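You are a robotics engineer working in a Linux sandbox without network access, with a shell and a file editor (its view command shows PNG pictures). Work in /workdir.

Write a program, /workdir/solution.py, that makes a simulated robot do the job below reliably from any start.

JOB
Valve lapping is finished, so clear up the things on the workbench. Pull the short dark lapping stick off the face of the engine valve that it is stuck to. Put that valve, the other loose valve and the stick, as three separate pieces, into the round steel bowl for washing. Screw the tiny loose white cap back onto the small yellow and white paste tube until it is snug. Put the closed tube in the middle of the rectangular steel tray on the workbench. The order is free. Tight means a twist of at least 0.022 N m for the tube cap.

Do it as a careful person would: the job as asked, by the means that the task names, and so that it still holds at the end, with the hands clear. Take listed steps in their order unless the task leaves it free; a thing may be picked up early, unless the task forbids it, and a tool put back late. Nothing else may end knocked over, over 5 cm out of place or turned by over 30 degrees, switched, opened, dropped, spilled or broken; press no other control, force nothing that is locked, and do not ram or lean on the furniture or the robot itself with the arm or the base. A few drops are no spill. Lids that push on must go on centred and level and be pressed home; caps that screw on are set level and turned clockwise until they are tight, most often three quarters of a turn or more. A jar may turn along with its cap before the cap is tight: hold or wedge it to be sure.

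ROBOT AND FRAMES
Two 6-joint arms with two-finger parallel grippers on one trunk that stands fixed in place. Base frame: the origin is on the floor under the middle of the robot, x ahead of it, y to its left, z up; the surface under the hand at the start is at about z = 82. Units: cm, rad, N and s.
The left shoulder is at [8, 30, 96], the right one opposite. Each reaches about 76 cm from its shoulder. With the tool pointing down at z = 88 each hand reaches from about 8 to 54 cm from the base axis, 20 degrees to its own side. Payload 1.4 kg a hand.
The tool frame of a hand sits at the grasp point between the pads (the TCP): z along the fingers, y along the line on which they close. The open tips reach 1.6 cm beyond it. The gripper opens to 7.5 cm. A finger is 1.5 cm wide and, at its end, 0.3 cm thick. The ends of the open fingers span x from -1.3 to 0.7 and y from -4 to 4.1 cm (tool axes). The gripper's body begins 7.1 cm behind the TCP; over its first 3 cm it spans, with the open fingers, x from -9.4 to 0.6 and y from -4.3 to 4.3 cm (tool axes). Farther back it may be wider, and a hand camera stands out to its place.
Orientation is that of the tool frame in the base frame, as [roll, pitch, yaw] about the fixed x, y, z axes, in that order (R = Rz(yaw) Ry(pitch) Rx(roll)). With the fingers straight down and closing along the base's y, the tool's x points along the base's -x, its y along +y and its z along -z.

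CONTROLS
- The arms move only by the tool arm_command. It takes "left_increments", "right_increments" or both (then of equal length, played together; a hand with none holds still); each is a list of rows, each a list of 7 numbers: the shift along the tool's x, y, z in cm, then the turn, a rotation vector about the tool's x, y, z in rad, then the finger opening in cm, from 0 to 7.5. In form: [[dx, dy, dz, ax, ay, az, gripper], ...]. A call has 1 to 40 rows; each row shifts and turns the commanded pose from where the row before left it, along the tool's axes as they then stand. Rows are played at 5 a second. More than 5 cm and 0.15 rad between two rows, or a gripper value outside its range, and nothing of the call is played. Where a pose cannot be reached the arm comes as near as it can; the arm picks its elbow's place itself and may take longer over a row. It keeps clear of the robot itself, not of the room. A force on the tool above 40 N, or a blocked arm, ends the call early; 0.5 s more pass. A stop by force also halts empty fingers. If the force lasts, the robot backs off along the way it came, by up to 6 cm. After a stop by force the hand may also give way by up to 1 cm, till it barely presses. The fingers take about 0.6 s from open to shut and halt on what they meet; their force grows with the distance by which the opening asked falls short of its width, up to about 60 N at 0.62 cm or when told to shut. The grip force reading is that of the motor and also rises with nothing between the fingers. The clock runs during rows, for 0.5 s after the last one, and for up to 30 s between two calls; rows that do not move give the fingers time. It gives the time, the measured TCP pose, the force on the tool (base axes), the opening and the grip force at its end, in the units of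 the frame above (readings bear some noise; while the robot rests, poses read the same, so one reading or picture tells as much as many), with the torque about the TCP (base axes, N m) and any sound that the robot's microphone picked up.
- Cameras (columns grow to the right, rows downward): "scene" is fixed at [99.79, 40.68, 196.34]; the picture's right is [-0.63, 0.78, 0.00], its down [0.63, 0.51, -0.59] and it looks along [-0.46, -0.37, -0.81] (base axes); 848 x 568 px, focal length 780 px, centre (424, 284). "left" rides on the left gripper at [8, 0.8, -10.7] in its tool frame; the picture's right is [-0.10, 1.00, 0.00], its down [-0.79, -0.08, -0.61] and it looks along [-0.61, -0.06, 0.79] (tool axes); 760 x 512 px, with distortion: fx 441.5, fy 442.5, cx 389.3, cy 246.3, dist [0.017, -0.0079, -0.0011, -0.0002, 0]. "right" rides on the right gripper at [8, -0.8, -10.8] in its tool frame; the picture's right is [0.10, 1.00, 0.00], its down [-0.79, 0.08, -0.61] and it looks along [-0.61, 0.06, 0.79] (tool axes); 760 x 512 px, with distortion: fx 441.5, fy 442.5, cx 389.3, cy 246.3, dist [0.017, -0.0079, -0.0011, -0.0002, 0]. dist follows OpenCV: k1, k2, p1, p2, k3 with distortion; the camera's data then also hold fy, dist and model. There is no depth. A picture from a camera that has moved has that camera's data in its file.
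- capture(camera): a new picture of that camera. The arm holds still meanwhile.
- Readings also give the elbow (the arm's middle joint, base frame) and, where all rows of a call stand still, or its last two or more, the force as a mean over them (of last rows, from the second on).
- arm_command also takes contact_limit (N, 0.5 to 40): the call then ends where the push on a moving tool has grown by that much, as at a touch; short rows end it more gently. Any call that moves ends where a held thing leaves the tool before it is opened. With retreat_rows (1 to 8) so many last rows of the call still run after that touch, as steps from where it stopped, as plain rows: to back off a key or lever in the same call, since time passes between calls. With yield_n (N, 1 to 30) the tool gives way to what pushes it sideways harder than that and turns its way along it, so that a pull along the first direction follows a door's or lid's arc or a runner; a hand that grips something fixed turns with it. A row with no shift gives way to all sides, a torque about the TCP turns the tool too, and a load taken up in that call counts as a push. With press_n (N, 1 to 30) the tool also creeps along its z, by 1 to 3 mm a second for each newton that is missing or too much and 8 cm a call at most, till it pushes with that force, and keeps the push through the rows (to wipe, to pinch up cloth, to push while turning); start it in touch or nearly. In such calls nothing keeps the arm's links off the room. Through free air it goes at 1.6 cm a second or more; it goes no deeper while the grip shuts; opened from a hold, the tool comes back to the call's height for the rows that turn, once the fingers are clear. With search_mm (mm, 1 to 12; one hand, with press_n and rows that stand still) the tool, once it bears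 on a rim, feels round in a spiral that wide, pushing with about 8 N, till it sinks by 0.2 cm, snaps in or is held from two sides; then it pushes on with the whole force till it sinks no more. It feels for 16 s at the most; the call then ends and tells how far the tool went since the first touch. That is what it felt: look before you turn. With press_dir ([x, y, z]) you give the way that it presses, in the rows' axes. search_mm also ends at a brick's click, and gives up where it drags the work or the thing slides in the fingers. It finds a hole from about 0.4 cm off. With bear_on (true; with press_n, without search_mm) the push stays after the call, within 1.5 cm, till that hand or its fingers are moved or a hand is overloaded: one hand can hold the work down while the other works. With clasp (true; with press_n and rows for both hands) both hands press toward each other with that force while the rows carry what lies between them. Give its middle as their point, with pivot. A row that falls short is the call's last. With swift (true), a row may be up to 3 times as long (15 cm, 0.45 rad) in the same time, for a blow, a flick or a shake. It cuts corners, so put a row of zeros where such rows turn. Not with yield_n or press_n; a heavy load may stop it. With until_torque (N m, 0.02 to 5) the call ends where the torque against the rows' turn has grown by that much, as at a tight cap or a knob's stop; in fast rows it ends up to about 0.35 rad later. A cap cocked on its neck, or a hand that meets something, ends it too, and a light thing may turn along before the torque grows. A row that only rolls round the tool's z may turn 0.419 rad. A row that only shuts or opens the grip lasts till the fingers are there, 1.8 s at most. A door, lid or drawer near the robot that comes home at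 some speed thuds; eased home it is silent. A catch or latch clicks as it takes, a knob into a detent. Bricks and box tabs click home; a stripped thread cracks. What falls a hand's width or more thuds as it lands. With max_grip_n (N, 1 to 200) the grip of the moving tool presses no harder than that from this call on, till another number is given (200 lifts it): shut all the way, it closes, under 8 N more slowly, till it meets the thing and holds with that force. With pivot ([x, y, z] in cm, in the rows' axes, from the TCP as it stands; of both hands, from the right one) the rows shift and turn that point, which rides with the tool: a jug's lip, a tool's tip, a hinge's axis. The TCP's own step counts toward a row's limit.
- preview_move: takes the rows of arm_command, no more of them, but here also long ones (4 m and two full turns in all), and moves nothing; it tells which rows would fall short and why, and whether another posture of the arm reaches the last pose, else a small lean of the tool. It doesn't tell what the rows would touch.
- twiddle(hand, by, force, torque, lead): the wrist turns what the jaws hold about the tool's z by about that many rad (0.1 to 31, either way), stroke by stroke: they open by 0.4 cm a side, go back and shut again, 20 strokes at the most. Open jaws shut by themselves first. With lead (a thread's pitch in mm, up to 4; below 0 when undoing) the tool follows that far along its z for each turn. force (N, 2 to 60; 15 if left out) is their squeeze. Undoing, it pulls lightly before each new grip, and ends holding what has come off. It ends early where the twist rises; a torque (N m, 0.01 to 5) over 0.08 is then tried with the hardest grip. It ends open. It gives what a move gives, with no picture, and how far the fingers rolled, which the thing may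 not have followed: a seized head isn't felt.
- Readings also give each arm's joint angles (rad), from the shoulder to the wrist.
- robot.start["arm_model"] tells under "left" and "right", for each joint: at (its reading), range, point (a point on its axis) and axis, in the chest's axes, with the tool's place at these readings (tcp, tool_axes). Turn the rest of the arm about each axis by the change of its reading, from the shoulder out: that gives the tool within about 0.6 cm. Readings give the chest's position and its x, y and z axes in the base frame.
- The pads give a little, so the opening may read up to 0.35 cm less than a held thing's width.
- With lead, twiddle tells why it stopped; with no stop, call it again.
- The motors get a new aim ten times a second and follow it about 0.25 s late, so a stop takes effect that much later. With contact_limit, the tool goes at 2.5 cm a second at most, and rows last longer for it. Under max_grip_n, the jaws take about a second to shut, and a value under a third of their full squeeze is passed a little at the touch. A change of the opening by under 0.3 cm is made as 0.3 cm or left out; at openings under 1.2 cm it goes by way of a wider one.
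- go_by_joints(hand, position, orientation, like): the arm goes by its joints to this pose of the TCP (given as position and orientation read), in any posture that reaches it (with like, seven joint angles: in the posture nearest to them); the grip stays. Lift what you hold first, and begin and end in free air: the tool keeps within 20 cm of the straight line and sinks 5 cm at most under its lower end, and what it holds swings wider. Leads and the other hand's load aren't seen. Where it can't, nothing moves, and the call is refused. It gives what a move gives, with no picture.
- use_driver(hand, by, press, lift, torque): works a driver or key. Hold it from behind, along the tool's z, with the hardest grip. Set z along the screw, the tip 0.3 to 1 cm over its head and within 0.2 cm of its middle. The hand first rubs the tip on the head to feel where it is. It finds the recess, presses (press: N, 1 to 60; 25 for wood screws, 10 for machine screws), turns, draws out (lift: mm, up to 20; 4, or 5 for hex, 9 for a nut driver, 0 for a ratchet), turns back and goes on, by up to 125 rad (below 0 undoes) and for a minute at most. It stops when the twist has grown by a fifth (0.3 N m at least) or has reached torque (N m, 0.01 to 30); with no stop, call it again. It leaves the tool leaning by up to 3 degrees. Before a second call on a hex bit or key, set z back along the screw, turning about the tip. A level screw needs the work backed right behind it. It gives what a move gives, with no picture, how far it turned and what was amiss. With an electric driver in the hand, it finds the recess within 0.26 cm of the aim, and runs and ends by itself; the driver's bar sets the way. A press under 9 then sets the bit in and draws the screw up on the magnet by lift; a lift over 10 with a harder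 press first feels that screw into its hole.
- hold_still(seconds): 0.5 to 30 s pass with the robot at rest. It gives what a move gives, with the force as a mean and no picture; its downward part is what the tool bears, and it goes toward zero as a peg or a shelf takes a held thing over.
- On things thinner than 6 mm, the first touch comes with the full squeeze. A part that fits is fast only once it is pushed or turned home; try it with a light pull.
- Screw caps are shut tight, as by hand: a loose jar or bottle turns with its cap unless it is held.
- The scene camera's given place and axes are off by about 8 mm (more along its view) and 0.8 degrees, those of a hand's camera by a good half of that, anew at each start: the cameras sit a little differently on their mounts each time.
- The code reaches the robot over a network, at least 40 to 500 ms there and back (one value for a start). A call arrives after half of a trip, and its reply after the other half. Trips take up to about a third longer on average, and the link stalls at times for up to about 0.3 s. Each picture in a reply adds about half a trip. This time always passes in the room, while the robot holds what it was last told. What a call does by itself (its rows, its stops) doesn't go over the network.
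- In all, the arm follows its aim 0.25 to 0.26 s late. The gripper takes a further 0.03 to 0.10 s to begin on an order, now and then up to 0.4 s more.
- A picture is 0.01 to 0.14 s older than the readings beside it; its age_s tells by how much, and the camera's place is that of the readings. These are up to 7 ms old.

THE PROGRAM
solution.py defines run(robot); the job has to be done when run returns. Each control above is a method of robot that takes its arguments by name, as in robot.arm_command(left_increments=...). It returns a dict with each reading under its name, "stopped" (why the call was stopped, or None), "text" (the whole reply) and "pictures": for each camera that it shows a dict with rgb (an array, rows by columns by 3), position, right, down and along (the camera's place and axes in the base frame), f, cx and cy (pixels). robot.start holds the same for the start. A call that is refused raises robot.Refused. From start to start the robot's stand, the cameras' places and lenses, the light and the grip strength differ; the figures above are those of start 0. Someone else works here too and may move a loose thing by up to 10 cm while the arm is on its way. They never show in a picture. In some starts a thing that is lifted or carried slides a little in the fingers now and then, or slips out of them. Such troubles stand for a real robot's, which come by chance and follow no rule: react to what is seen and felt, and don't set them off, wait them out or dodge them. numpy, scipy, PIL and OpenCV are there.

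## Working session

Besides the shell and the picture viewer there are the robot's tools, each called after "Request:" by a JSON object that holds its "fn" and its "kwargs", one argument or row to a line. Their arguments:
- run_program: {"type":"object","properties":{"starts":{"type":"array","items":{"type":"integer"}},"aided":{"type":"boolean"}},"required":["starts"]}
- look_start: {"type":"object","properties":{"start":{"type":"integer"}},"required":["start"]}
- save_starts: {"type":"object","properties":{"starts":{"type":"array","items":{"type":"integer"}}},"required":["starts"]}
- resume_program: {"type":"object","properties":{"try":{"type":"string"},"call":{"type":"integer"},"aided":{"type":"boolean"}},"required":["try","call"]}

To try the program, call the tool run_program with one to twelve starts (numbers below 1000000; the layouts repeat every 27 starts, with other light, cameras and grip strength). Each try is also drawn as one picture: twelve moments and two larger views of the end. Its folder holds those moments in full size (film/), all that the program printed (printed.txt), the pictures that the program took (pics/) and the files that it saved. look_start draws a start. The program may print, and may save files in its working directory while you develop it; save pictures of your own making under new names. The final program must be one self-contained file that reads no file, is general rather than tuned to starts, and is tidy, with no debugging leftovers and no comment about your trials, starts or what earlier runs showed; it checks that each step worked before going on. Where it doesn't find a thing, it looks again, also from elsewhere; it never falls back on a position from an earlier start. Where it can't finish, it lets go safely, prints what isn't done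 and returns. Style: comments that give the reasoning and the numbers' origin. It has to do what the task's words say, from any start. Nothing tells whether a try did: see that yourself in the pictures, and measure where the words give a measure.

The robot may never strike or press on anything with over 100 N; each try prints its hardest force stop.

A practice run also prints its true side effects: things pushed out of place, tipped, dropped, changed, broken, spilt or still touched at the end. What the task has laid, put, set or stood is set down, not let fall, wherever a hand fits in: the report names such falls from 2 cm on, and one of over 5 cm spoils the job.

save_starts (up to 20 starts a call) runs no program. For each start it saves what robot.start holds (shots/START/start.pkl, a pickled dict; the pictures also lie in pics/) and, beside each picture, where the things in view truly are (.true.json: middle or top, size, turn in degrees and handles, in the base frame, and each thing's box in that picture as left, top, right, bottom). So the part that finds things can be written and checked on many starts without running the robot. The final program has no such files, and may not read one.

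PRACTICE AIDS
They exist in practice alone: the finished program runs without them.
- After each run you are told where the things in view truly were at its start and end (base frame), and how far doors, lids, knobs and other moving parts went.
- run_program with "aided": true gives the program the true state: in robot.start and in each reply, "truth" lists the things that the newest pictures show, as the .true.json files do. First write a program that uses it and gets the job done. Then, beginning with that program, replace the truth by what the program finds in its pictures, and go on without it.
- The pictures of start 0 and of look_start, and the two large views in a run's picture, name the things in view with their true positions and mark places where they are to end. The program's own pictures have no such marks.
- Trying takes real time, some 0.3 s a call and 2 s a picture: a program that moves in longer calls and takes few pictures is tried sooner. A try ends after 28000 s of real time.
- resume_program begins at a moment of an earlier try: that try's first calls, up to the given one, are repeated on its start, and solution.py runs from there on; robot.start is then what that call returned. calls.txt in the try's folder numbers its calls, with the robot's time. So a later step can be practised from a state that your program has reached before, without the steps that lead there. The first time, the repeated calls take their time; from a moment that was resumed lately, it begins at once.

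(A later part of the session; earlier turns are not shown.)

View /workdir/dev/o.png

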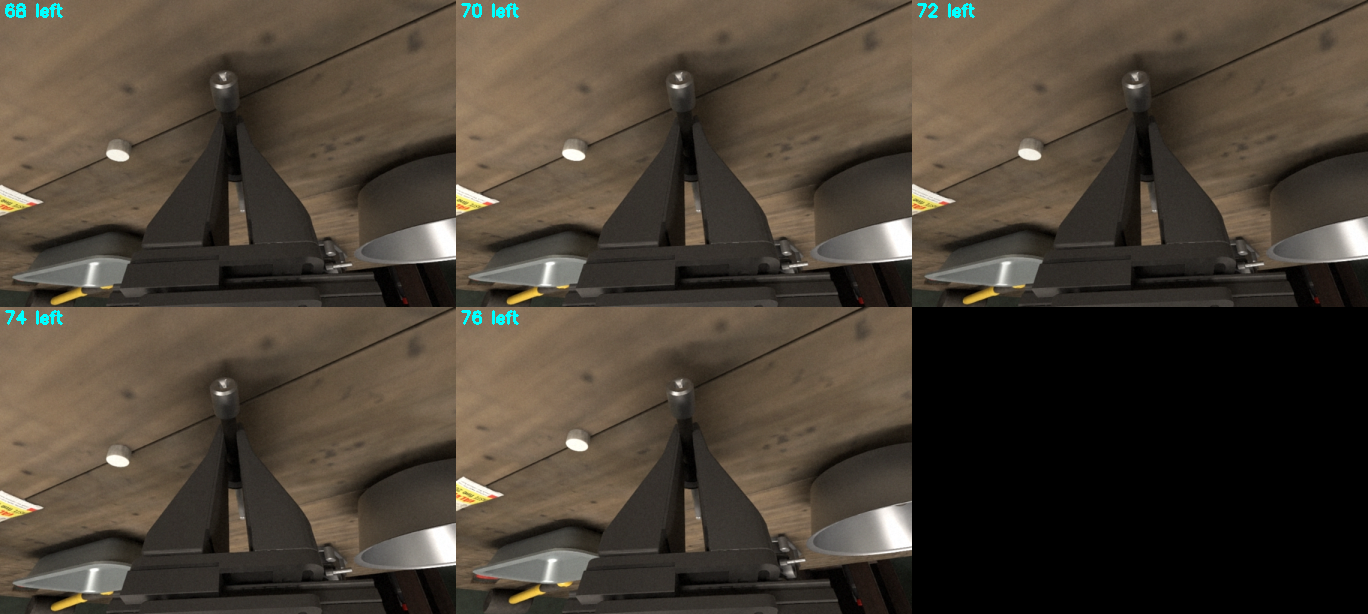

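```bash
cd /workdir; wc -l src/*.py dev/*.py | tail -50
```

```text
   376 src/a_core.py
   307 src/b_things.py
   175 src/c_motion.py
   447 src/d_job.py
    20 dev/aid.py
    53 dev/ba.py
     8 dev/build.py
    10 dev/calls.py
    18 dev/exp.py
    65 dev/fing.py
    30 dev/fing2.py
   112 dev/lib.py
    33 dev/mkmap.py
    13 dev/mont.py
     5 dev/pics.py
  1302 dev/prog.py
    11 dev/rec.py
    57 dev/shape.py
    11 dev/t1.py
    20 dev/t10.py
    30 dev/t11.py
    10 dev/t12.py
    26 dev/t13.py
    21 dev/t14.py
    16 dev/t15.py
    49 dev/t16.py
     4 dev/t17.py
    16 dev/t18.py
    14 dev/t19.py
    13 dev/t2.py
    14 dev/t20.py
    22 dev/t21.py
    37 dev/t22.py
     5 dev/t23.py
    11 dev/t24.py
     9 dev/t25.py
    11 dev/t26.py
    32 dev/t3.py
    12 dev/t4.py
    19 dev/t5.py
    10 dev/t6.py
    43 dev/t7.py
    11 dev/t8.py
    34 dev/t9.py
    89 dev/trace_run.py
    13 dev/zoom.py
  3644 total
```

```bash
cd /workdir; cat src/a_core.py
```

```text
import itertools

import cv2
import numpy as np
from scipy.optimize import least_squares
from scipy.spatial.transform import Rotation

BENCH = 82.0  # given height of the bench top; the calibration makes it exact by definition
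UP = np.array([0.0, 0.0, 1.0])


# ---------------------------------------------------------------- geometry (cm, rad)

def rot(vector):
    return cv2.Rodrigues(np.asarray(vector, float))[0]


def turn_of(R):
    return Rotation.from_matrix(R[:3, :3]).as_rotvec()


def pose(place=(0, 0, 0), R=np.eye(3)):
    T = np.eye(4)
    T[:3, :3], T[:3, 3] = R, place
    return T


def step(x):
    """The pose reached by the shift x[:3] and the turn x[3:]."""
    return pose(x[:3], rot(x[3:6]))


def inv(T):
    return pose(-T[:3, :3].T @ T[:3, 3], T[:3, :3].T)


def apply(T, points):
    return np.asarray(points, float) @ T[:3, :3].T + T[:3, 3]


def unit(v):
    return v / np.linalg.norm(v, axis=-1, keepdims=True)


def axes(*columns):
    """The rotation nearest to three rounded axes."""
    return Rotation.from_matrix(np.array(columns).T).as_matrix()


def read_tool(reply, side):
    return pose(reply[side + "_position"],
                Rotation.from_euler("xyz", reply[side + "_orientation"]).as_matrix())


def read_camera(picture):
    return pose(picture["position"], axes(picture["right"], picture["down"], picture["along"]))


# ---------------------------------------------------------------- the arms' kinematics

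JOINTS = [0, 1, 3, 4, 5, 6]  # the third of the seven listed joints has no range


class Kinematics:
    """One arm's model, and what has to be added to its readings to get the true poses."""

    # Spread expected of: joint zeros, shift and tilt of the arm's foot, shift and turn of
    # the camera against where the fingers' outline puts it.
    SPREAD = np.repeat([0.04, 0.04, 0.5, 0.015, 0.25, 0.01], 3)

    def __init__(self, start, side):
        model = start["arm_model"][side]
        chest = pose(start["chest position"], axes(*start["chest axes"]))
        self.side = side
        self.mirror = 1 if side == "left" else -1
        self.at = np.array(model["at"])[JOINTS]
        self.low, self.high = np.array(model["range"])[JOINTS].T
        self.points = apply(chest, np.array(model["point"])[JOINTS])
        self.axes = unit(np.array(model["axis"])[JOINTS]) @ chest[:3, :3].T
        self.tool_at = chest @ pose(model["tcp"], axes(*model["tool_axes"]))
        self.given_mount = inv(read_tool(start, side)) @ read_camera(start["pictures"][side])
        self.mount = self.given_mount  # the camera as seen from the fingers
        self.errors = np.zeros(18)

    def forward(self, q, with_jacobian=False):
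        T, points, directions = np.eye(4), [], []
        for point, axis, angle in zip(self.points, self.axes, q - self.at):
            points.append(apply(T, point))
            directions.append(T[:3, :3] @ axis)
            R = rot(axis * angle)
            T = T @ pose(point - R @ point, R)
        T = T @ self.tool_at
        if not with_jacobian:
            return T
        return T, np.c_[np.cross(directions, T[:3, 3] - np.array(points)), directions].T

    def inverse(self, goal, q, margin=0.0):
        """Joint angles near q at which the tool reads `goal`, or None."""
        weight = np.repeat([1.0, 15.0], 3)  # a radian counts as the hand's length
        for _ in range(30):
            T, jacobian = self.forward(q, True)
            miss = np.r_[goal[:3, 3] - T[:3, 3], turn_of(goal @ inv(T))] * weight
            if np.linalg.norm(miss) < 0.005:
                return q
            jacobian = jacobian * weight[:, None]
            change = np.linalg.solve(jacobian.T @ jacobian + 0.3 * np.eye(6), jacobian.T @ miss)
            change *= min(1.0, 0.5 / np.abs(change).max())
            q = np.clip(q + change, self.low + margin, self.high - margin)
        return None

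    def correction(self, q, errors):
        """(before, after) such that the true camera is before @ read tool @ after."""
        foot = pose(self.points[0])
        before = (foot @ step(errors[6:12]) @ inv(foot)
                  @ self.forward(q + errors[:6]) @ inv(self.forward(q)))
        return before, self.mount @ step(errors[12:])

    def true_tool(self, q, read=None):
        before, after = self.correction(q, self.errors)
        return before @ (self.forward(q) if read is None else read) @ after @ inv(self.mount)

    def true_inverse(self, goal, q, margin=0.0):
        """Joint readings at which the fingers truly are at `goal`, or None."""
        foot = pose(self.points[0])
        aim = (foot @ inv(step(self.errors[6:12])) @ inv(foot) @ goal
               @ self.mount @ inv(step(self.errors[12:])) @ inv(self.mount))
        q = self.inverse(aim, q + self.errors[:6], margin)
        return None if q is None else q - self.errors[:6]


# ---------------------------------------------------------------- pictures

# Corners of a finger, measured in hand pictures: (x, y beyond its pad, z) in the tool frame.
FINGER_FRONT = np.array([[0.587, -0.039, 1.552], [0.613, 0.213, 1.656], [0.594, 0.321, 1.359],
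                         [0.587, 0.695, -0.757], [0.597, 0.827, -1.272], [0.602, 2.168, -4.533]])
FINGER_BACK = np.array([[-0.673, -0.025, 1.516], [-3.629, 0.073, -2.087]])
FINGER_PLATE = np.array([[0.606, -3.1, -6.243], [0.588, -1.137, -6.23]])  # on one finger only


def on_finger(corners, opening, sign):
    return (np.asarray(corners) + [0, opening / 2, 0]) * [1, sign, 1]


def sample(image, uv):
    """The image's values at the pixels uv (any shape; remap wants rows under 32768 long)."""
    count = uv[..., 0].size
    rows = np.zeros((count // 1024 + 1, 1024, 2), np.float32)
    rows.reshape(-1, 2)[:count] = uv.reshape(-1, 2)
    values = cv2.remap(image, rows, None, cv2.INTER_LINEAR, borderMode=cv2.BORDER_REPLICATE)
    return values.reshape(-1, *image.shape[2:])[:count].reshape(uv.shape[:-1] + image.shape[2:])


def blur(image, sigma):
    return cv2.GaussianBlur(image, (0, 0), sigma)


class View:
    """A hand picture with the pose that it was taken from."""

    def __init__(self, picture, arm, q, opening):
        self.arm, self.opening = arm, opening
        self.read = read_camera(picture) @ inv(arm.given_mount)
        exact = arm.inverse(self.read, q)  # the picture's pose is newer than the last readings
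        self.q = q if exact is None else exact
        self.focal = np.array([picture["f"], picture.get("fy", picture["f"])])
        self.centre = np.array([picture["cx"], picture["cy"]])
        self.dist = np.array(picture.get("dist", np.zeros(5)), float)
        self.size = np.array(picture["rgb"].shape[1::-1])
        # Logarithms turn exposure, colour cast and shade into offsets. Red over blue tells
        # wood from all that is grey; green over blue tells the tube's yellow.
        log = np.log(blur(picture["rgb"].astype(np.float32), 0.8) + 10)
        self.light = log.mean(axis=2)
        self.warmth = blur(log[..., 0] - log[..., 2], 0.8)
        self.green = blur(log[..., 1] - log[..., 2], 0.8)
        self.edges = edge_map(self)
        self.locate()

    def locate(self):
        self.tool = self.arm.true_tool(self.q, self.read)
        self.camera = self.tool @ self.arm.mount
        free = cv2.copyMakeBorder(self.unblocked()[2:-2, 2:-2], 2, 2, 2, 2, cv2.BORDER_CONSTANT)
        self.layers = np.dstack([self.warmth, self.light, self.green, free])

    def project(self, points, camera=None):
        X = apply(inv(self.camera if camera is None else camera), points)
        x, y = np.moveaxis(X[..., :2] / np.maximum(X[..., 2:], 0.1), -1, 0)
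        k1, k2, p1, p2, _ = self.dist
        r2 = np.minimum(x * x + y * y, 3.0)
        radial = 1 + k1 * r2 + k2 * r2 * r2
        return np.stack([x * radial + 2 * p1 * x * y + p2 * (r2 + 2 * x * x),
                         y * radial + 2 * p2 * x * y + p1 * (r2 + 2 * y * y)],
                        axis=-1) * self.focal + self.centre

    def within(self, uv, border=2):
        return ((uv > border) & (uv < self.size - 1 - border)).all(axis=-1)

    def sharpness(self, points):
        """How much this view's word on the points is worth: more from near and from above."""
        way = self.camera[:3, 3] - points
        return np.maximum(way[..., 2], 0) ** 2 / (way ** 2).sum(axis=-1) ** 2 * 400

    def unblocked(self):
        """1 where the picture shows something other than its own hand."""
        free = np.ones(self.size[::-1], np.uint8)
        root = [[0.6, 2.3, -6.3], [0.6, 0, -6.3]]
        faces = [np.r_[FINGER_FRONT, root], np.r_[FINGER_FRONT[:1], FINGER_BACK, root[1:]],
                 [root[1], FINGER_BACK[1], [-8, 0, -6.3]]]
        shapes = [on_finger(face, self.opening, sign) for face in faces for sign in (1, -1)]
        shapes.append([[0.7, -5, -6.1], [0.7, 5, -6.1], [0.7, 5, -11], [0.7, -5, -11]])
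        for shape in shapes:
            cv2.fillPoly(free, [self.project(shape, self.arm.mount).round().astype(np.int32)], 0)
        return cv2.erode(free, np.ones((5, 5), np.uint8))


def edge_map(view):
    """Each pixel's gradient as a tensor (xx, xy, yy), with strong edges toned down."""
    layers = np.dstack([view.light, 2 * view.warmth])
    gx, gy = (cv2.Sobel(layers, -1, *order) / 8 for order in ((1, 0), (0, 1)))
    products = np.dstack([(gx * gx).sum(2), (gx * gy).sum(2), (gy * gy).sum(2)])
    return products / (np.sqrt(products[..., :1] + products[..., 2:]) + 0.01)


def edge_strength(edges, uv, n):
    """How strong an edge runs through the pixels uv, across the normals n."""
    t = sample(edges, uv)
    return np.maximum(t[..., 0] * n[..., 0] ** 2 + 2 * t[..., 1] * n[..., 0] * n[..., 1]
                      + t[..., 2] * n[..., 1] ** 2, 0)


def segment(a, b, count):
    """Outline points along a line, each paired with a point a little further on."""
    t = (np.arange(count)[:, None, None] + np.array([[0.5], [0.6]])) / count
    return np.asarray(a) + np.subtract(b, a) * t


def with_normals(uv):
    """Pixels of an outline's points and the normals there, from its projected point pairs."""
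    along = unit(uv[..., 1, :] - uv[..., 0, :] + 1e-9)
    return uv[..., 0, :], along[..., ::-1] * [-1, 1]


def snap_outline(outline, edge_maps, x, spread, reaches):
    """Move the unknowns x until an outline lies on the pictures' edges.

    outline(x) gives the projected point pairs for each edge map; x is expected within
    `spread` of zero. Returns x and, for each map, which points found their edge."""
    for reach in reaches:
        offsets, marks = np.arange(-reach, reach + 0.1, 0.5), []
        for edges, pairs in zip(edge_maps, outline(x)):
            uv, n = with_normals(pairs)
            profile = edge_strength(edges, uv[:, None] + n[:, None] * offsets[:, None], n[:, None])
            k = np.clip((profile * np.exp(-0.3 * (offsets / reach) ** 2)).argmax(axis=1), 1, len(offsets) - 2)
            a, b, c = (profile[np.arange(len(k)), k + i] for i in (-1, 0, 1))
            shift = offsets[k] + 0.5 * np.clip((a - c) / (2 * np.minimum(a - 2 * b + c, -1e-9)), -1, 1)
            marks.append((uv + n * shift[:, None], n, np.clip(b / 0.04, 0, 1)))

        def misses(x):
            return [((pairs[:, 0] - uv) * n).sum(axis=1) for pairs, (uv, n, _) in zip(outline(x), marks)]

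        def cost(x):  # a point that is far off is on some other edge, and counts little
            soft = [np.arctan(m * 3 / reach) * reach / 3 * mark[2] for m, mark in zip(misses(x), marks)]
            return np.concatenate(soft + [0.7 * x / spread])

        x = least_squares(cost, x, x_scale=spread, max_nfev=12).x
    return x, [(np.abs(m) < 1) & (mark[2] > 0.3) for m, mark in zip(misses(x), marks)]


# ---------------------------------------------------------------- calibration

def calibrate_mount(arm, views):
    """Find the camera's true place on the hand from the outline of the open fingers.

    The fingers stand still in the views while the room behind them changes, so their
    edges are the ones that survive averaging. Returns the share of the outline that fits."""
    edges, view = np.mean([view.edges for view in views], axis=0), views[0]
    front, back = FINGER_FRONT, FINGER_BACK
    lines = [(front[0], front[1], 4), (front[2], front[3], 12), (front[4], front[5], 12),
             (back[0], back[1], 14), (front[0], back[0], 5)]
    points = np.vstack([on_finger(segment(*line), view.opening, sign) for sign in (1, -1) for line in lines]
                       + [on_finger(segment(*FINGER_PLATE, 10), view.opening, arm.mirror)])
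    # The camera may sit a centimetre off: try all shifts first, then fit shift and turn.
    lateral, axial = np.arange(-1.4, 1.41, 0.08), np.arange(-1.8, 1.81, 0.2)
    shifts = np.array(list(itertools.product(lateral, lateral, axial)))
    uv = view.project(points[:, 0] - (shifts @ arm.given_mount[:3, :3].T)[:, None], arm.given_mount)
    strength = edge_strength(blur(edges, 2), uv, with_normals(view.project(points, arm.given_mount))[1])
    x = np.r_[shifts[np.sqrt(strength).mean(axis=1).argmax()], 0, 0, 0]
    x, fits = snap_outline(lambda x: [view.project(points, arm.given_mount @ step(x))], [edges],
                           x, np.repeat([1.0, 0.008], 3), (6, 4, 2, 2))
    arm.mount = arm.given_mount @ step(x)
    return fits[0].mean()


def bench_grid(x_range, y_range, pitch, z=BENCH):
    x, y = np.meshgrid(np.arange(*x_range, pitch), np.arange(*y_range, pitch), indexing="ij")
    return np.dstack([x, y, np.full_like(x, z)])


def wood_marks(view):
    """Knots and stains of the bench top in a view: their rays (camera frame) and descriptors."""
    pitch, corner = 0.08, np.array([20, -45])
    grid = bench_grid((corner[0], 72), (corner[1], 45), pitch)
    uv = view.project(grid)
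    near = np.linalg.norm(grid - view.camera[:3, 3], axis=2) < 48
    seen = view.within(uv) & near & (sample(view.unblocked(), uv) > 0)
    warmth = sample(blur(view.warmth, 2), uv)
    wood = (seen & (warmth > np.percentile(warmth[seen], 70) - 0.2)).astype(np.uint8)
    wood = cv2.erode(cv2.morphologyEx(wood, cv2.MORPH_CLOSE, np.ones((7, 7))), np.ones((7, 7))) * seen
    wood, light = wood.astype(np.float32), sample(view.light, uv)
    grain = (light - blur(light * wood, 12) / (blur(wood, 12) + 1e-4)) * wood
    grain = (128 + 127 * np.tanh(blur(grain, 1) / 0.12)).astype(np.uint8)
    sift = cv2.SIFT_create(1200, contrastThreshold=0.02, edgeThreshold=8)
    found = sift.detect(grain, cv2.erode(wood, np.ones((9, 9))).astype(np.uint8))
    upright = {k.pt: cv2.KeyPoint(*k.pt, k.size, 0, k.response, k.octave) for k in found}
    found, descriptors = sift.compute(grain, list(upright.values()))
    places = np.array([[*(corner + pitch * (np.array(k.pt[::-1]) - 0.25)), BENCH] for k in found])
    return apply(inv(view.camera), places.reshape(-1, 3)), descriptors


def hit_bench(cameras, rays):
    """Where rays (camera frame) meet the bench top: x, y and the distance from the camera."""
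    directions = np.einsum("...ij,...j->...i", cameras[..., :3, :3], unit(rays))
    reach = (BENCH - cameras[..., 2:3, 3]) / directions[..., 2:]
    return np.concatenate([cameras[..., :2, 3] + directions[..., :2] * reach, reach], axis=-1)


def calibrate_arms(arms, views):
    """Fit both arms' errors so that marks seen in two views meet on the bench top.

    Returns how many pairs of marks agree to a pixel."""
    marks = [wood_marks(view) for view in views]
    places = [hit_bench(view.camera, rays)[:, :2] for view, (rays, _) in zip(views, marks)]
    pairs = []
    for i, j in itertools.combinations(range(len(views)), 2):
        if min(len(places[i]), len(places[j])) < 10:
            continue
        near = np.linalg.norm(places[i][:, None] - places[j], axis=2) < 9  # 2 x 6 degrees at 40 cm
        ranked = cv2.BFMatcher().knnMatch(marks[i][1], marks[j][1], 2, mask=near.astype(np.uint8))
        match = np.array([(m[0].queryIdx, m[0].trainIdx) for m in ranked
                          if len(m) == 2 and m[0].distance < 0.75 * m[1].distance])
        if len(match) < 10:
            continue
        _, agree = cv2.estimateAffine2D(places[i][match[:, 0]], places[j][match[:, 1]],
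                                        ransacReprojThreshold=0.4)
        if agree is not None and agree.sum() >= 8:
            pairs += [(i, j, marks[i][0][a], marks[j][0][b]) for a, b in match[agree.ravel() > 0][:60]]
    if len(pairs) < 50:
        return 0
    first, second, rays1, rays2 = map(np.array, zip(*pairs))
    # Unknowns: 18 errors an arm, and for each view the joints' play of about 0.8 mm and 0.15 degrees.
    spread = np.r_[np.tile(Kinematics.SPREAD, 2), np.tile(np.repeat([0.08, 0.0026], 3), len(views))]
    own = [np.r_[18 * arms.index(view.arm) + np.arange(18), 36 + 6 * i + np.arange(6)]
           for i, view in enumerate(views)]

    def camera(view, x):
        before, after = view.arm.correction(view.q, x[:18])
        return before @ view.read @ step(x[18:]) @ after

    def apart(one, two):  # as an angle, in half pixels: a gap in cm would reward a shrunken room
        return (one - two)[..., :2] / (0.0012 * np.hypot(one[..., 2:], two[..., 2:]))

    x = np.r_[arms[0].errors, arms[1].errors, np.zeros(6 * len(views))]
    for tolerance in (30, 15, 8, 4, 2, 1.5, 1.5):  # Gauss-Newton, ever less patient with outliers
        nudges = np.r_[np.zeros((1, 24)), 1e-5 * np.eye(24)]
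        cameras = np.array([[camera(view, x[k] + n) for n in nudges] for view, k in zip(views, own)])
        one, two = hit_bench(cameras[first], rays1[:, None]), hit_bench(cameras[second], rays2[:, None])
        gap, jacobian = apart(one[:, 0], two[:, 0]), np.zeros((len(pairs), 2, len(x)))
        for index, nudged in ((first, apart(one[:, 1:], two[:, :1])), (second, apart(one[:, :1], two[:, 1:]))):
            jacobian[np.arange(len(pairs))[:, None], :, np.array(own)[index]] += (nudged - gap[:, None]) / 1e-5
        weight = np.repeat(1 / (1 + (gap ** 2).sum(axis=1) / tolerance ** 2), 2)
        A = jacobian.reshape(-1, len(x))
        x = x - np.linalg.solve(A.T @ (A * weight[:, None]) + np.diag(spread ** -2.0),
                                A.T @ (gap.ravel() * weight) + x / spread ** 2)
    arms[0].errors, arms[1].errors = x[:18], x[18:36]
    for view in views:
        view.locate()
    return int((np.linalg.norm(gap, axis=1) < 2).sum())
```

```bash
cd /workdir; cat src/b_things.py
```

```text
from a_core import *  # BUILD: drop


# ---------------------------------------------------------------- the things

# How a part stands out from the wood beside it: the fall in (warmth, light, green) from
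# outside to inside that counts as a full match. Each is about half the usual fall.
GREY, DARK, WHITE, YELLOW = np.array([[6.0, 0, 0], [4.0, 1.8, 0], [3.5, -0.8, 0], [0, 0, -2.5]])


def loop(count):
    """Angles round a circle, each paired with one a little further on."""
    return (np.arange(count)[:, None] + [0, 0.1]) * 2 * np.pi / count


class Rod:
    """A thing made of oval sections along its x axis.

    sections: rows of (x, half width), or of (x, half width, half height, height of the middle)
    rings: the x at which an edge runs round it
    paint: rows of (from x, to x, how it stands out); the first serves to anchor the search
    rest: (height of its origin, rise of its axis in rad) as it lies on a level top"""

    headings = np.radians(np.arange(0, 360, 4))

    def __init__(self, name, sections, rings, paint, rest):
        self.name, self.rings = name, rings
        self.sections = np.array([s if len(s) == 4 else (*s, s[1], 0) for s in sections], float)
        self.ends = self.sections[[0, -1], 0]
        self.rest = pose([0, 0, rest[0]], rot([0, -rest[1], 0]))
        counts = [int((b - a) / 0.7) + 2 for a, b, _ in paint]
        x = np.concatenate([np.linspace(a, b, n) for (a, b, _), n in zip(paint, counts)])
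        self.looks = np.repeat([look for _, _, look in paint], counts, axis=0)
        self.weights = np.repeat(np.power(counts, -0.5), counts)
        wide, _, z = self.section(x)
        self.inside, self.outside = (
            np.stack(np.broadcast_arrays(x[:, None], y, z[:, None]), axis=-1)
            for y in (np.outer(wide, [-0.6, 0, 0.6]), np.outer(1.2 * wide + 0.3, [-1, 1])))
        tip = np.argmax(np.abs(x[:counts[0]]))  # and the anchor's part must end where it should
        self.outside[tip, 0] = [x[tip] + np.sign(x[tip]) * 0.9, 0, z[tip]] if paint[0][2] is GREY else self.outside[tip, 0]
        self.anchor = np.array([np.mean(paint[0][:2]), 0, 0])
        self.middle = np.array([self.ends.mean(), 0, self.section(self.ends.mean())[2]])
        self.hull = np.vstack([self.ring(x, 12)[:, 0] for x in self.sections[:, 0]])

    def section(self, x):
        return [np.interp(x, self.sections[:, 0], column) for column in self.sections.T[1:]]

    def ring(self, x, count):
        wide, high, z = self.section(x)
        angle = loop(count)
        return np.stack([x + 0 * angle, wide * np.cos(angle), z + high * np.sin(angle)], axis=-1)

    def outline(self, eye):
        """Point pairs on the edges that an eye at this place would see if nothing hid them."""
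        x = np.arange(self.ends[0] + 0.1, self.ends[1] - 0.05, 0.16)[:, None] + [0, 0.02]
        wide, high, z = self.section(x)
        ey, ez = -(eye[2] - z), eye[1]  # across the line of sight
        size = np.hypot(wide * ey, high * ez) + 1e-9
        sides = [np.stack([x, k * wide ** 2 * ey / size, z + k * high ** 2 * ez / size], axis=-1) for k in (1, -1)]
        return np.vstack(sides + [self.ring(x, int(8 + 32 * self.section(x)[0])) for x in self.rings])

    def beyond_rim(self, points):
        """About how far points are from the thing as seen from above, when it lies."""
        x = points[..., 0]
        return np.maximum(np.abs(points[..., 1]) - self.section(x)[0], np.maximum(self.ends[0] - x, x - self.ends[1]))

    def gap(self, points):
        """About how far points are from the thing; below zero inside."""
        x, y, z = np.moveaxis(points, -1, 0)
        wide, high, middle = self.section(x)
        radial = np.hypot(y, z - middle) * (1 - 1 / (np.hypot(y / wide, (z - middle) / high) + 1e-9))
        return np.maximum(np.where(np.hypot(y, z - middle) < 0.01, -high, radial),
                          np.maximum(self.ends[0] - x, x - self.ends[1]))


class Cap(Rod):
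    """The cap stands on its mouth, so it is a white spot whichever way it is turned."""

    headings = np.zeros(1)

    def __init__(self):
        super().__init__("cap", [(0, 0.72), (0.835, 0.71)], [0, 0.835], [(0, 0.835, WHITE)], (0, np.pi / 2))
        spokes = self.ring(0, 12)[:, 0].reshape(2, 6, 3).swapaxes(0, 1) / 0.72
        self.inside, self.outside = 0.35 * spokes + [0.5, 0, 0], 1.3 * spokes + [0.4, 0, 0]
        self.looks, self.weights = np.tile(WHITE, (6, 1)), np.ones(6)

    def beyond_rim(self, points):
        return np.linalg.norm(points - [0.4, 0, 0], axis=-1) - 0.75


class Vessel:
    """An open steel vessel whose rim is a rectangle with round corners; its origin is on the bench."""

    rest, anchor, middle = np.eye(4), np.zeros(3), np.zeros(3)

    def __init__(self, name, half_size, corner, height, wall):
        self.name, self.corner, self.height, self.wall = name, corner, height, wall
        self.straight = np.array(half_size) - corner
        self.headings = np.radians(np.arange(0, 180, 5)) if self.straight.any() else np.zeros(1)
        self.inside, self.outside = (self.rim(out, 32)[:, :1] for out in (-0.5, 0.7))
        self.looks, self.weights = np.tile(GREY, (32, 1)), np.ones(32)

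    def beyond_rim(self, points):
        over = np.abs(points[..., :2]) - self.straight
        return np.linalg.norm(np.maximum(over, 0), axis=-1) + np.minimum(over.max(axis=-1), 0) - self.corner

    def rim(self, out, count):
        spokes = np.stack([np.cos(loop(count)), np.sin(loop(count)), 0 * loop(count)], axis=-1)
        points = 8 * spokes
        for _ in range(12):
            points += spokes * (out - self.beyond_rim(points))[..., None]
        return points + self.height * UP

    def outline(self, eye):
        return self.rim(0, 90)

    def gap(self, points):
        """About how far points are from the wall, which leans in by `wall` from the lip to the floor."""
        out, below = self.beyond_rim(points), self.height - points[..., 2]
        inward = -out - 0.7 - self.wall * np.clip(below / self.height, 0, 1)
        return np.maximum(np.maximum(out, inward), -below)


def valve_sections(head):
    return [(0, head), (0.14, head), (0.34, 0.76 * head), (0.7, 0.4), (1.1, 0.27), (1.5, 0.24), (6.8, 0.24)]


# Sizes in cm, measured in calibrated hand pictures. Valves and stick have their origin on
# the valve's face, the tube at the tip of its nozzle, the cap in its mouth.
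VALVE_PAINT = [(2.1, 6.5, GREY), (0.1, 0.5, DARK)]
STICK_SECTIONS = [(-6.68, 0.58), (-5.15, 0.58), (-5.1, 0.4), (-1.35, 0.4), (-1.3, 0.46), (-0.5, 0.66), (-0.01, 0.95)]
STICK_PAINT = [(-6.3, -5.4, GREY), (-4.6, -0.4, DARK)]
TUBE_BODY = [(-6.22, 1.99, 0.03, -0.71), (-5.2, 1.83, 0.22, -0.58), (-3.2, 1.5, 0.55, -0.31),
             (-2.0, 1.28, 0.8, -0.13), (-1.1, 1.07, 0.98, 0), (-0.923, 0.952), (-0.55, 0.36)]
TUBE_PAINT = [(-4.9, -3.5, YELLOW), (-6.0, -5.7, WHITE), (-2.8, -1.4, WHITE)]

LOOSE_VALVE = Rod("loose valve", valve_sections(1.05), [0, 1.8, 6.8], VALVE_PAINT, (1.05, -0.12))
FREED_VALVE = Rod("freed valve", valve_sections(1.24), [0, 1.8, 6.8], VALVE_PAINT, (1.21, -0.145))
STICK = Rod("stick", STICK_SECTIONS, [-6.68, -5.15, -0.01], STICK_PAINT, (0.9, 0.05))
PAIR = Rod("stick with its valve", STICK_SECTIONS + valve_sections(1.24), [-6.68, -5.15, 0, 1.8, 6.8],
           VALVE_PAINT + STICK_PAINT, (1.22, 0.096))
TUBE = Rod("tube", TUBE_BODY + [(-0.51, 0.326), (0, 0.326)], [-6.22, -0.923, 0], TUBE_PAINT, (1.04, 0.05))
CAP = Cap()
BOWL = Vessel("bowl", (7.15, 7.15), 7.15, 5.85, 1.2)
TRAY = Vessel("tray", (10.0, 6.75), 2.6, 3.9, 1.4)


# ---------------------------------------------------------------- finding things

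WORK_AREA = (24, 76), (-44, 44)  # the part of the bench top that the hands reach, and a rim's width more


def lying(shape, x, y, heading):
    """The pose of a thing at rest on the bench, with its anchor over (x, y)."""
    T = pose(R=rot(heading * UP)) @ shape.rest
    return pose([x, y, BENCH] - apply(T, shape.anchor) * [1, 1, 0]) @ T


def heading_of(T):
    return np.arctan2(T[1, 0], T[0, 0])


def likeness(shape, places, views):
    """For rows of (x, y, heading): how much it looks as if the thing lay there, up to 1.

    A part that no view shows counts as a miss, with a quarter of its weight."""
    count = shape.inside.shape[1]
    local = apply(lying(shape, 0, 0, 0), np.concatenate([shape.inside, shape.outside], axis=1))
    x, y, heading = places.T[:, :, None, None]
    flat = (local[..., 0] + 1j * local[..., 1]) * np.exp(1j * heading) + x + 1j * y
    points = np.stack(np.broadcast_arrays(flat.real, flat.imag, local[..., 2]), axis=-1)
    total, seen = np.zeros((2, len(places), len(local)))
    for view in views:
        near = view.within(view.project(points[:, 0, 0]), -120)
        values = sample(view.layers, view.project(points[near]))
        level = np.einsum("pmkc,mc->pmk", values[..., :3], shape.looks)
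        inside = (level[..., :count].mean(axis=-1) + level[..., :count].min(axis=-1)) / 2
        weight = (values[..., 3].min(axis=-1) > 0.99) * view.sharpness(points[near, :, 0])
        total[near] += weight * np.tanh(1.3 * np.maximum(level[..., count:].min(axis=-1) - inside, -0.5))
        seen[near] += weight
    return total / (seen + 1e-9) @ shape.weights / (np.where(seen > 0, 1, 0.25) @ shape.weights)


def spots(shape, views, others):
    """Places on the bench that are greyer (or yellower) than the wood, where the anchor may be."""
    grid = bench_grid(*WORK_AREA, 0.15, apply(lying(shape, 0, 0, 0), shape.inside[0, 0])[2])
    total, seen = np.zeros((2, *grid.shape[:2]), np.float32)
    for view in views:
        values = sample(view.layers, view.project(grid))
        weight = (values[..., 3] > 0.99) * view.sharpness(grid)
        if weight.any():
            fall = np.percentile(values[weight > 0][:, :3], 60, axis=0) - values[..., :3]
            total += weight * np.clip(fall @ shape.looks[0], 0, 1.5)
            seen += weight
    level = blur(total / (seen + 1e-9), 1)
    if isinstance(shape, Vessel):
        return grid[::7, ::7][blur(level, 20)[::7, ::7] > 0.5][:, :2]
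    level -= cv2.morphologyEx(level, cv2.MORPH_OPEN, np.ones((27, 27)))  # nothing over 4 cm wide
    for other, T in others.items():
        level[other.beyond_rim(apply(inv(T), grid)) < 0.6] = 0
    peaks = (level > 0.3) & (level >= cv2.dilate(level, np.ones((5, 5))) - 0.03)
    ranked = grid[peaks][np.argsort(-level[peaks]), :2]
    _, first = np.unique(np.round(ranked / 0.6), axis=0, return_index=True)
    return ranked[np.sort(first)[:400]]


def place_of(shape, T):
    return np.r_[apply(T, shape.anchor)[:2], heading_of(T) * (len(shape.headings) > 1)]


def search(shape, views, others, guess=None):
    """The likeliest resting pose of a thing in the views, and how well it fits, up to 1."""
    found = spots(shape, views, others)
    places = np.dstack(np.broadcast_arrays(found[:, :1], found[:, 1:], shape.headings))
    best = [] if guess is None else [(np.inf, place_of(shape, guess))]
    for start in range(0, len(places), 30):
        part = places[start:start + 30]
        scores = likeness(shape, part.reshape(-1, 3), views).reshape(len(part), -1)
        best += zip(scores.max(axis=1), part[np.arange(len(part)), scores.argmax(axis=1)])
    if not best:
        return None, 0.0
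    places = np.array([place for _, place in sorted(best, key=lambda item: -item[0])[:20]])
    ahead, aside, turn = np.array(list(itertools.product((0, -1, 1, -3, 3), (0, -1, 1), (0, -1, 1)))).T
    for size in (0.5, 0.4, 0.3, 0.2, 0.1):
        shift = size * (ahead + 1j * aside) * np.exp(1j * places[:, 2:])
        tries = places[:, None] + np.dstack([shift.real, shift.imag, 0 * shift.real + 0.12 * size * turn * (len(shape.headings) > 1)])
        scores = likeness(shape, tries.reshape(-1, 3), views).reshape(len(places), -1)
        places = tries[np.arange(len(places)), scores.argmax(axis=1)]
    ranked, found = places[np.argsort(-scores.max(axis=1))], []
    while len(ranked) and len(found) < 3:
        found.append(confirm(shape, lying(shape, *ranked[0]), views))
        ranked = ranked[np.linalg.norm((ranked - ranked[0]) * [1, 1, 2], axis=1) > 0.8]
    return max(found, key=lambda item: item[1])


def confirm(shape, T, views):
    """A resting pose near T made exact, and how well colours and edges bear it out, up to 1."""
    def worth(view):
        points = apply(T, shape.inside[:, 0])
        return (sample(view.layers, view.project(points))[:, 3] * view.sharpness(points)).mean()

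    views = sorted(views, key=worth, reverse=True)[:3]
    (T,), (on_edges,) = fit_outlines([(shape, T)], [on_bench(T)], views)
    place = place_of(shape, T)
    return lying(shape, *place), (likeness(shape, place[None], views)[0] + on_edges) / 2


def in_fingers(points, opening):
    """Which points (tool frame) lie inside a finger or the gripper's body."""
    x, y, z = np.moveaxis(points, -1, 0)
    y = np.abs(y) - opening / 2
    finger = (z < 1.7) & (x > -0.75 - 0.85 * (1.6 - z)) & (y > -0.1) & (y < np.interp(z, [-4.5, -1, 1.6], [2.3, 0.9, 0.4]))
    return (x < 0.72) & (z > -10) & (finger | ((z < -6) & (x > -9.4) & (y + opening / 2 < 5)))


def visible(points, view, things, hands):
    """Which points no thing and no hand (pose, opening) hides from a view."""
    eye = view.camera[:3, 3]
    way = points[:, None] + unit(eye - points)[:, None] * np.r_[0.05:1:0.05, 1:9:0.12][:, None]
    hidden = np.zeros(way.shape[:2], bool)
    for shape, T in things:
        hidden |= shape.gap(apply(inv(T), way)) < -0.025
    for tool, opening in hands:
        hidden |= in_fingers(apply(inv(tool), way), opening)
    uv = view.project(points)
    return ~hidden.any(axis=1) & view.within(uv)


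def fit_outlines(things, freedoms, views, reaches=(8, 5, 3, 2), hands=None):
    """Move things (shape, pose) onto the edges in the views.

    A freedom is (frame, spread): how far a thing may be shifted along and turned about
    that frame's axes. `hands` is given where the things are held. Returns the poses and,
    for each thing, the share of its visible outline that lies on edges."""
    count = len(things)
    # Each further camera may be a millimetre off against the first.
    spread = np.concatenate([s for _, s in freedoms] + [[0.12] * 3] * (len(views) - 1))

    def poses(x):
        return [F @ step(x[6 * i:6 * i + 6]) @ inv(F) @ T for i, ((_, T), (F, _)) in enumerate(zip(things, freedoms))]

    def outline(x):
        shifts = np.r_[0, 0, 0, x[6 * count:]].reshape(-1, 3)
        moved = poses(x)
        return [views[k].project(apply(moved[i], pairs) + shifts[k]) for k, i, pairs in parts]

    x = np.zeros(len(spread))
    for stage in (reaches[:2], reaches[2:]):  # what is hidden changes as the things move
        now, parts = [(shape, T) for (shape, _), T in zip(things, poses(x))], []
        for (k, view), (i, (shape, T)) in itertools.product(enumerate(views), enumerate(now)):
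            pairs = shape.outline(apply(inv(T), view.camera[:3, 3]))
            points = apply(T, pairs[:, 0])
            keep = visible(points, view, now, hands or [])
            if not hands:
                keep &= sample(view.layers, view.project(points))[:, 3] > 0.99
            if keep.any():
                parts.append((k, i, pairs[keep]))
        if not parts:
            return poses(x), np.zeros(count)
        x, fits = snap_outline(outline, [views[k].edges for k, _, _ in parts], x, spread, stage)
    fits = [np.concatenate([fit for fit, part in zip(fits, parts) if part[1] == i] + [[]]) for i in range(count)]
    return poses(x), np.array([fit.sum() / max(len(fit), 15) for fit in fits])


def on_bench(T):
    """The freedom of a thing that lies on the bench."""
    return pose(T[:3, 3]), np.array([0.5, 0.5, 0.03, 0.003, 0.003, 0.15])
```

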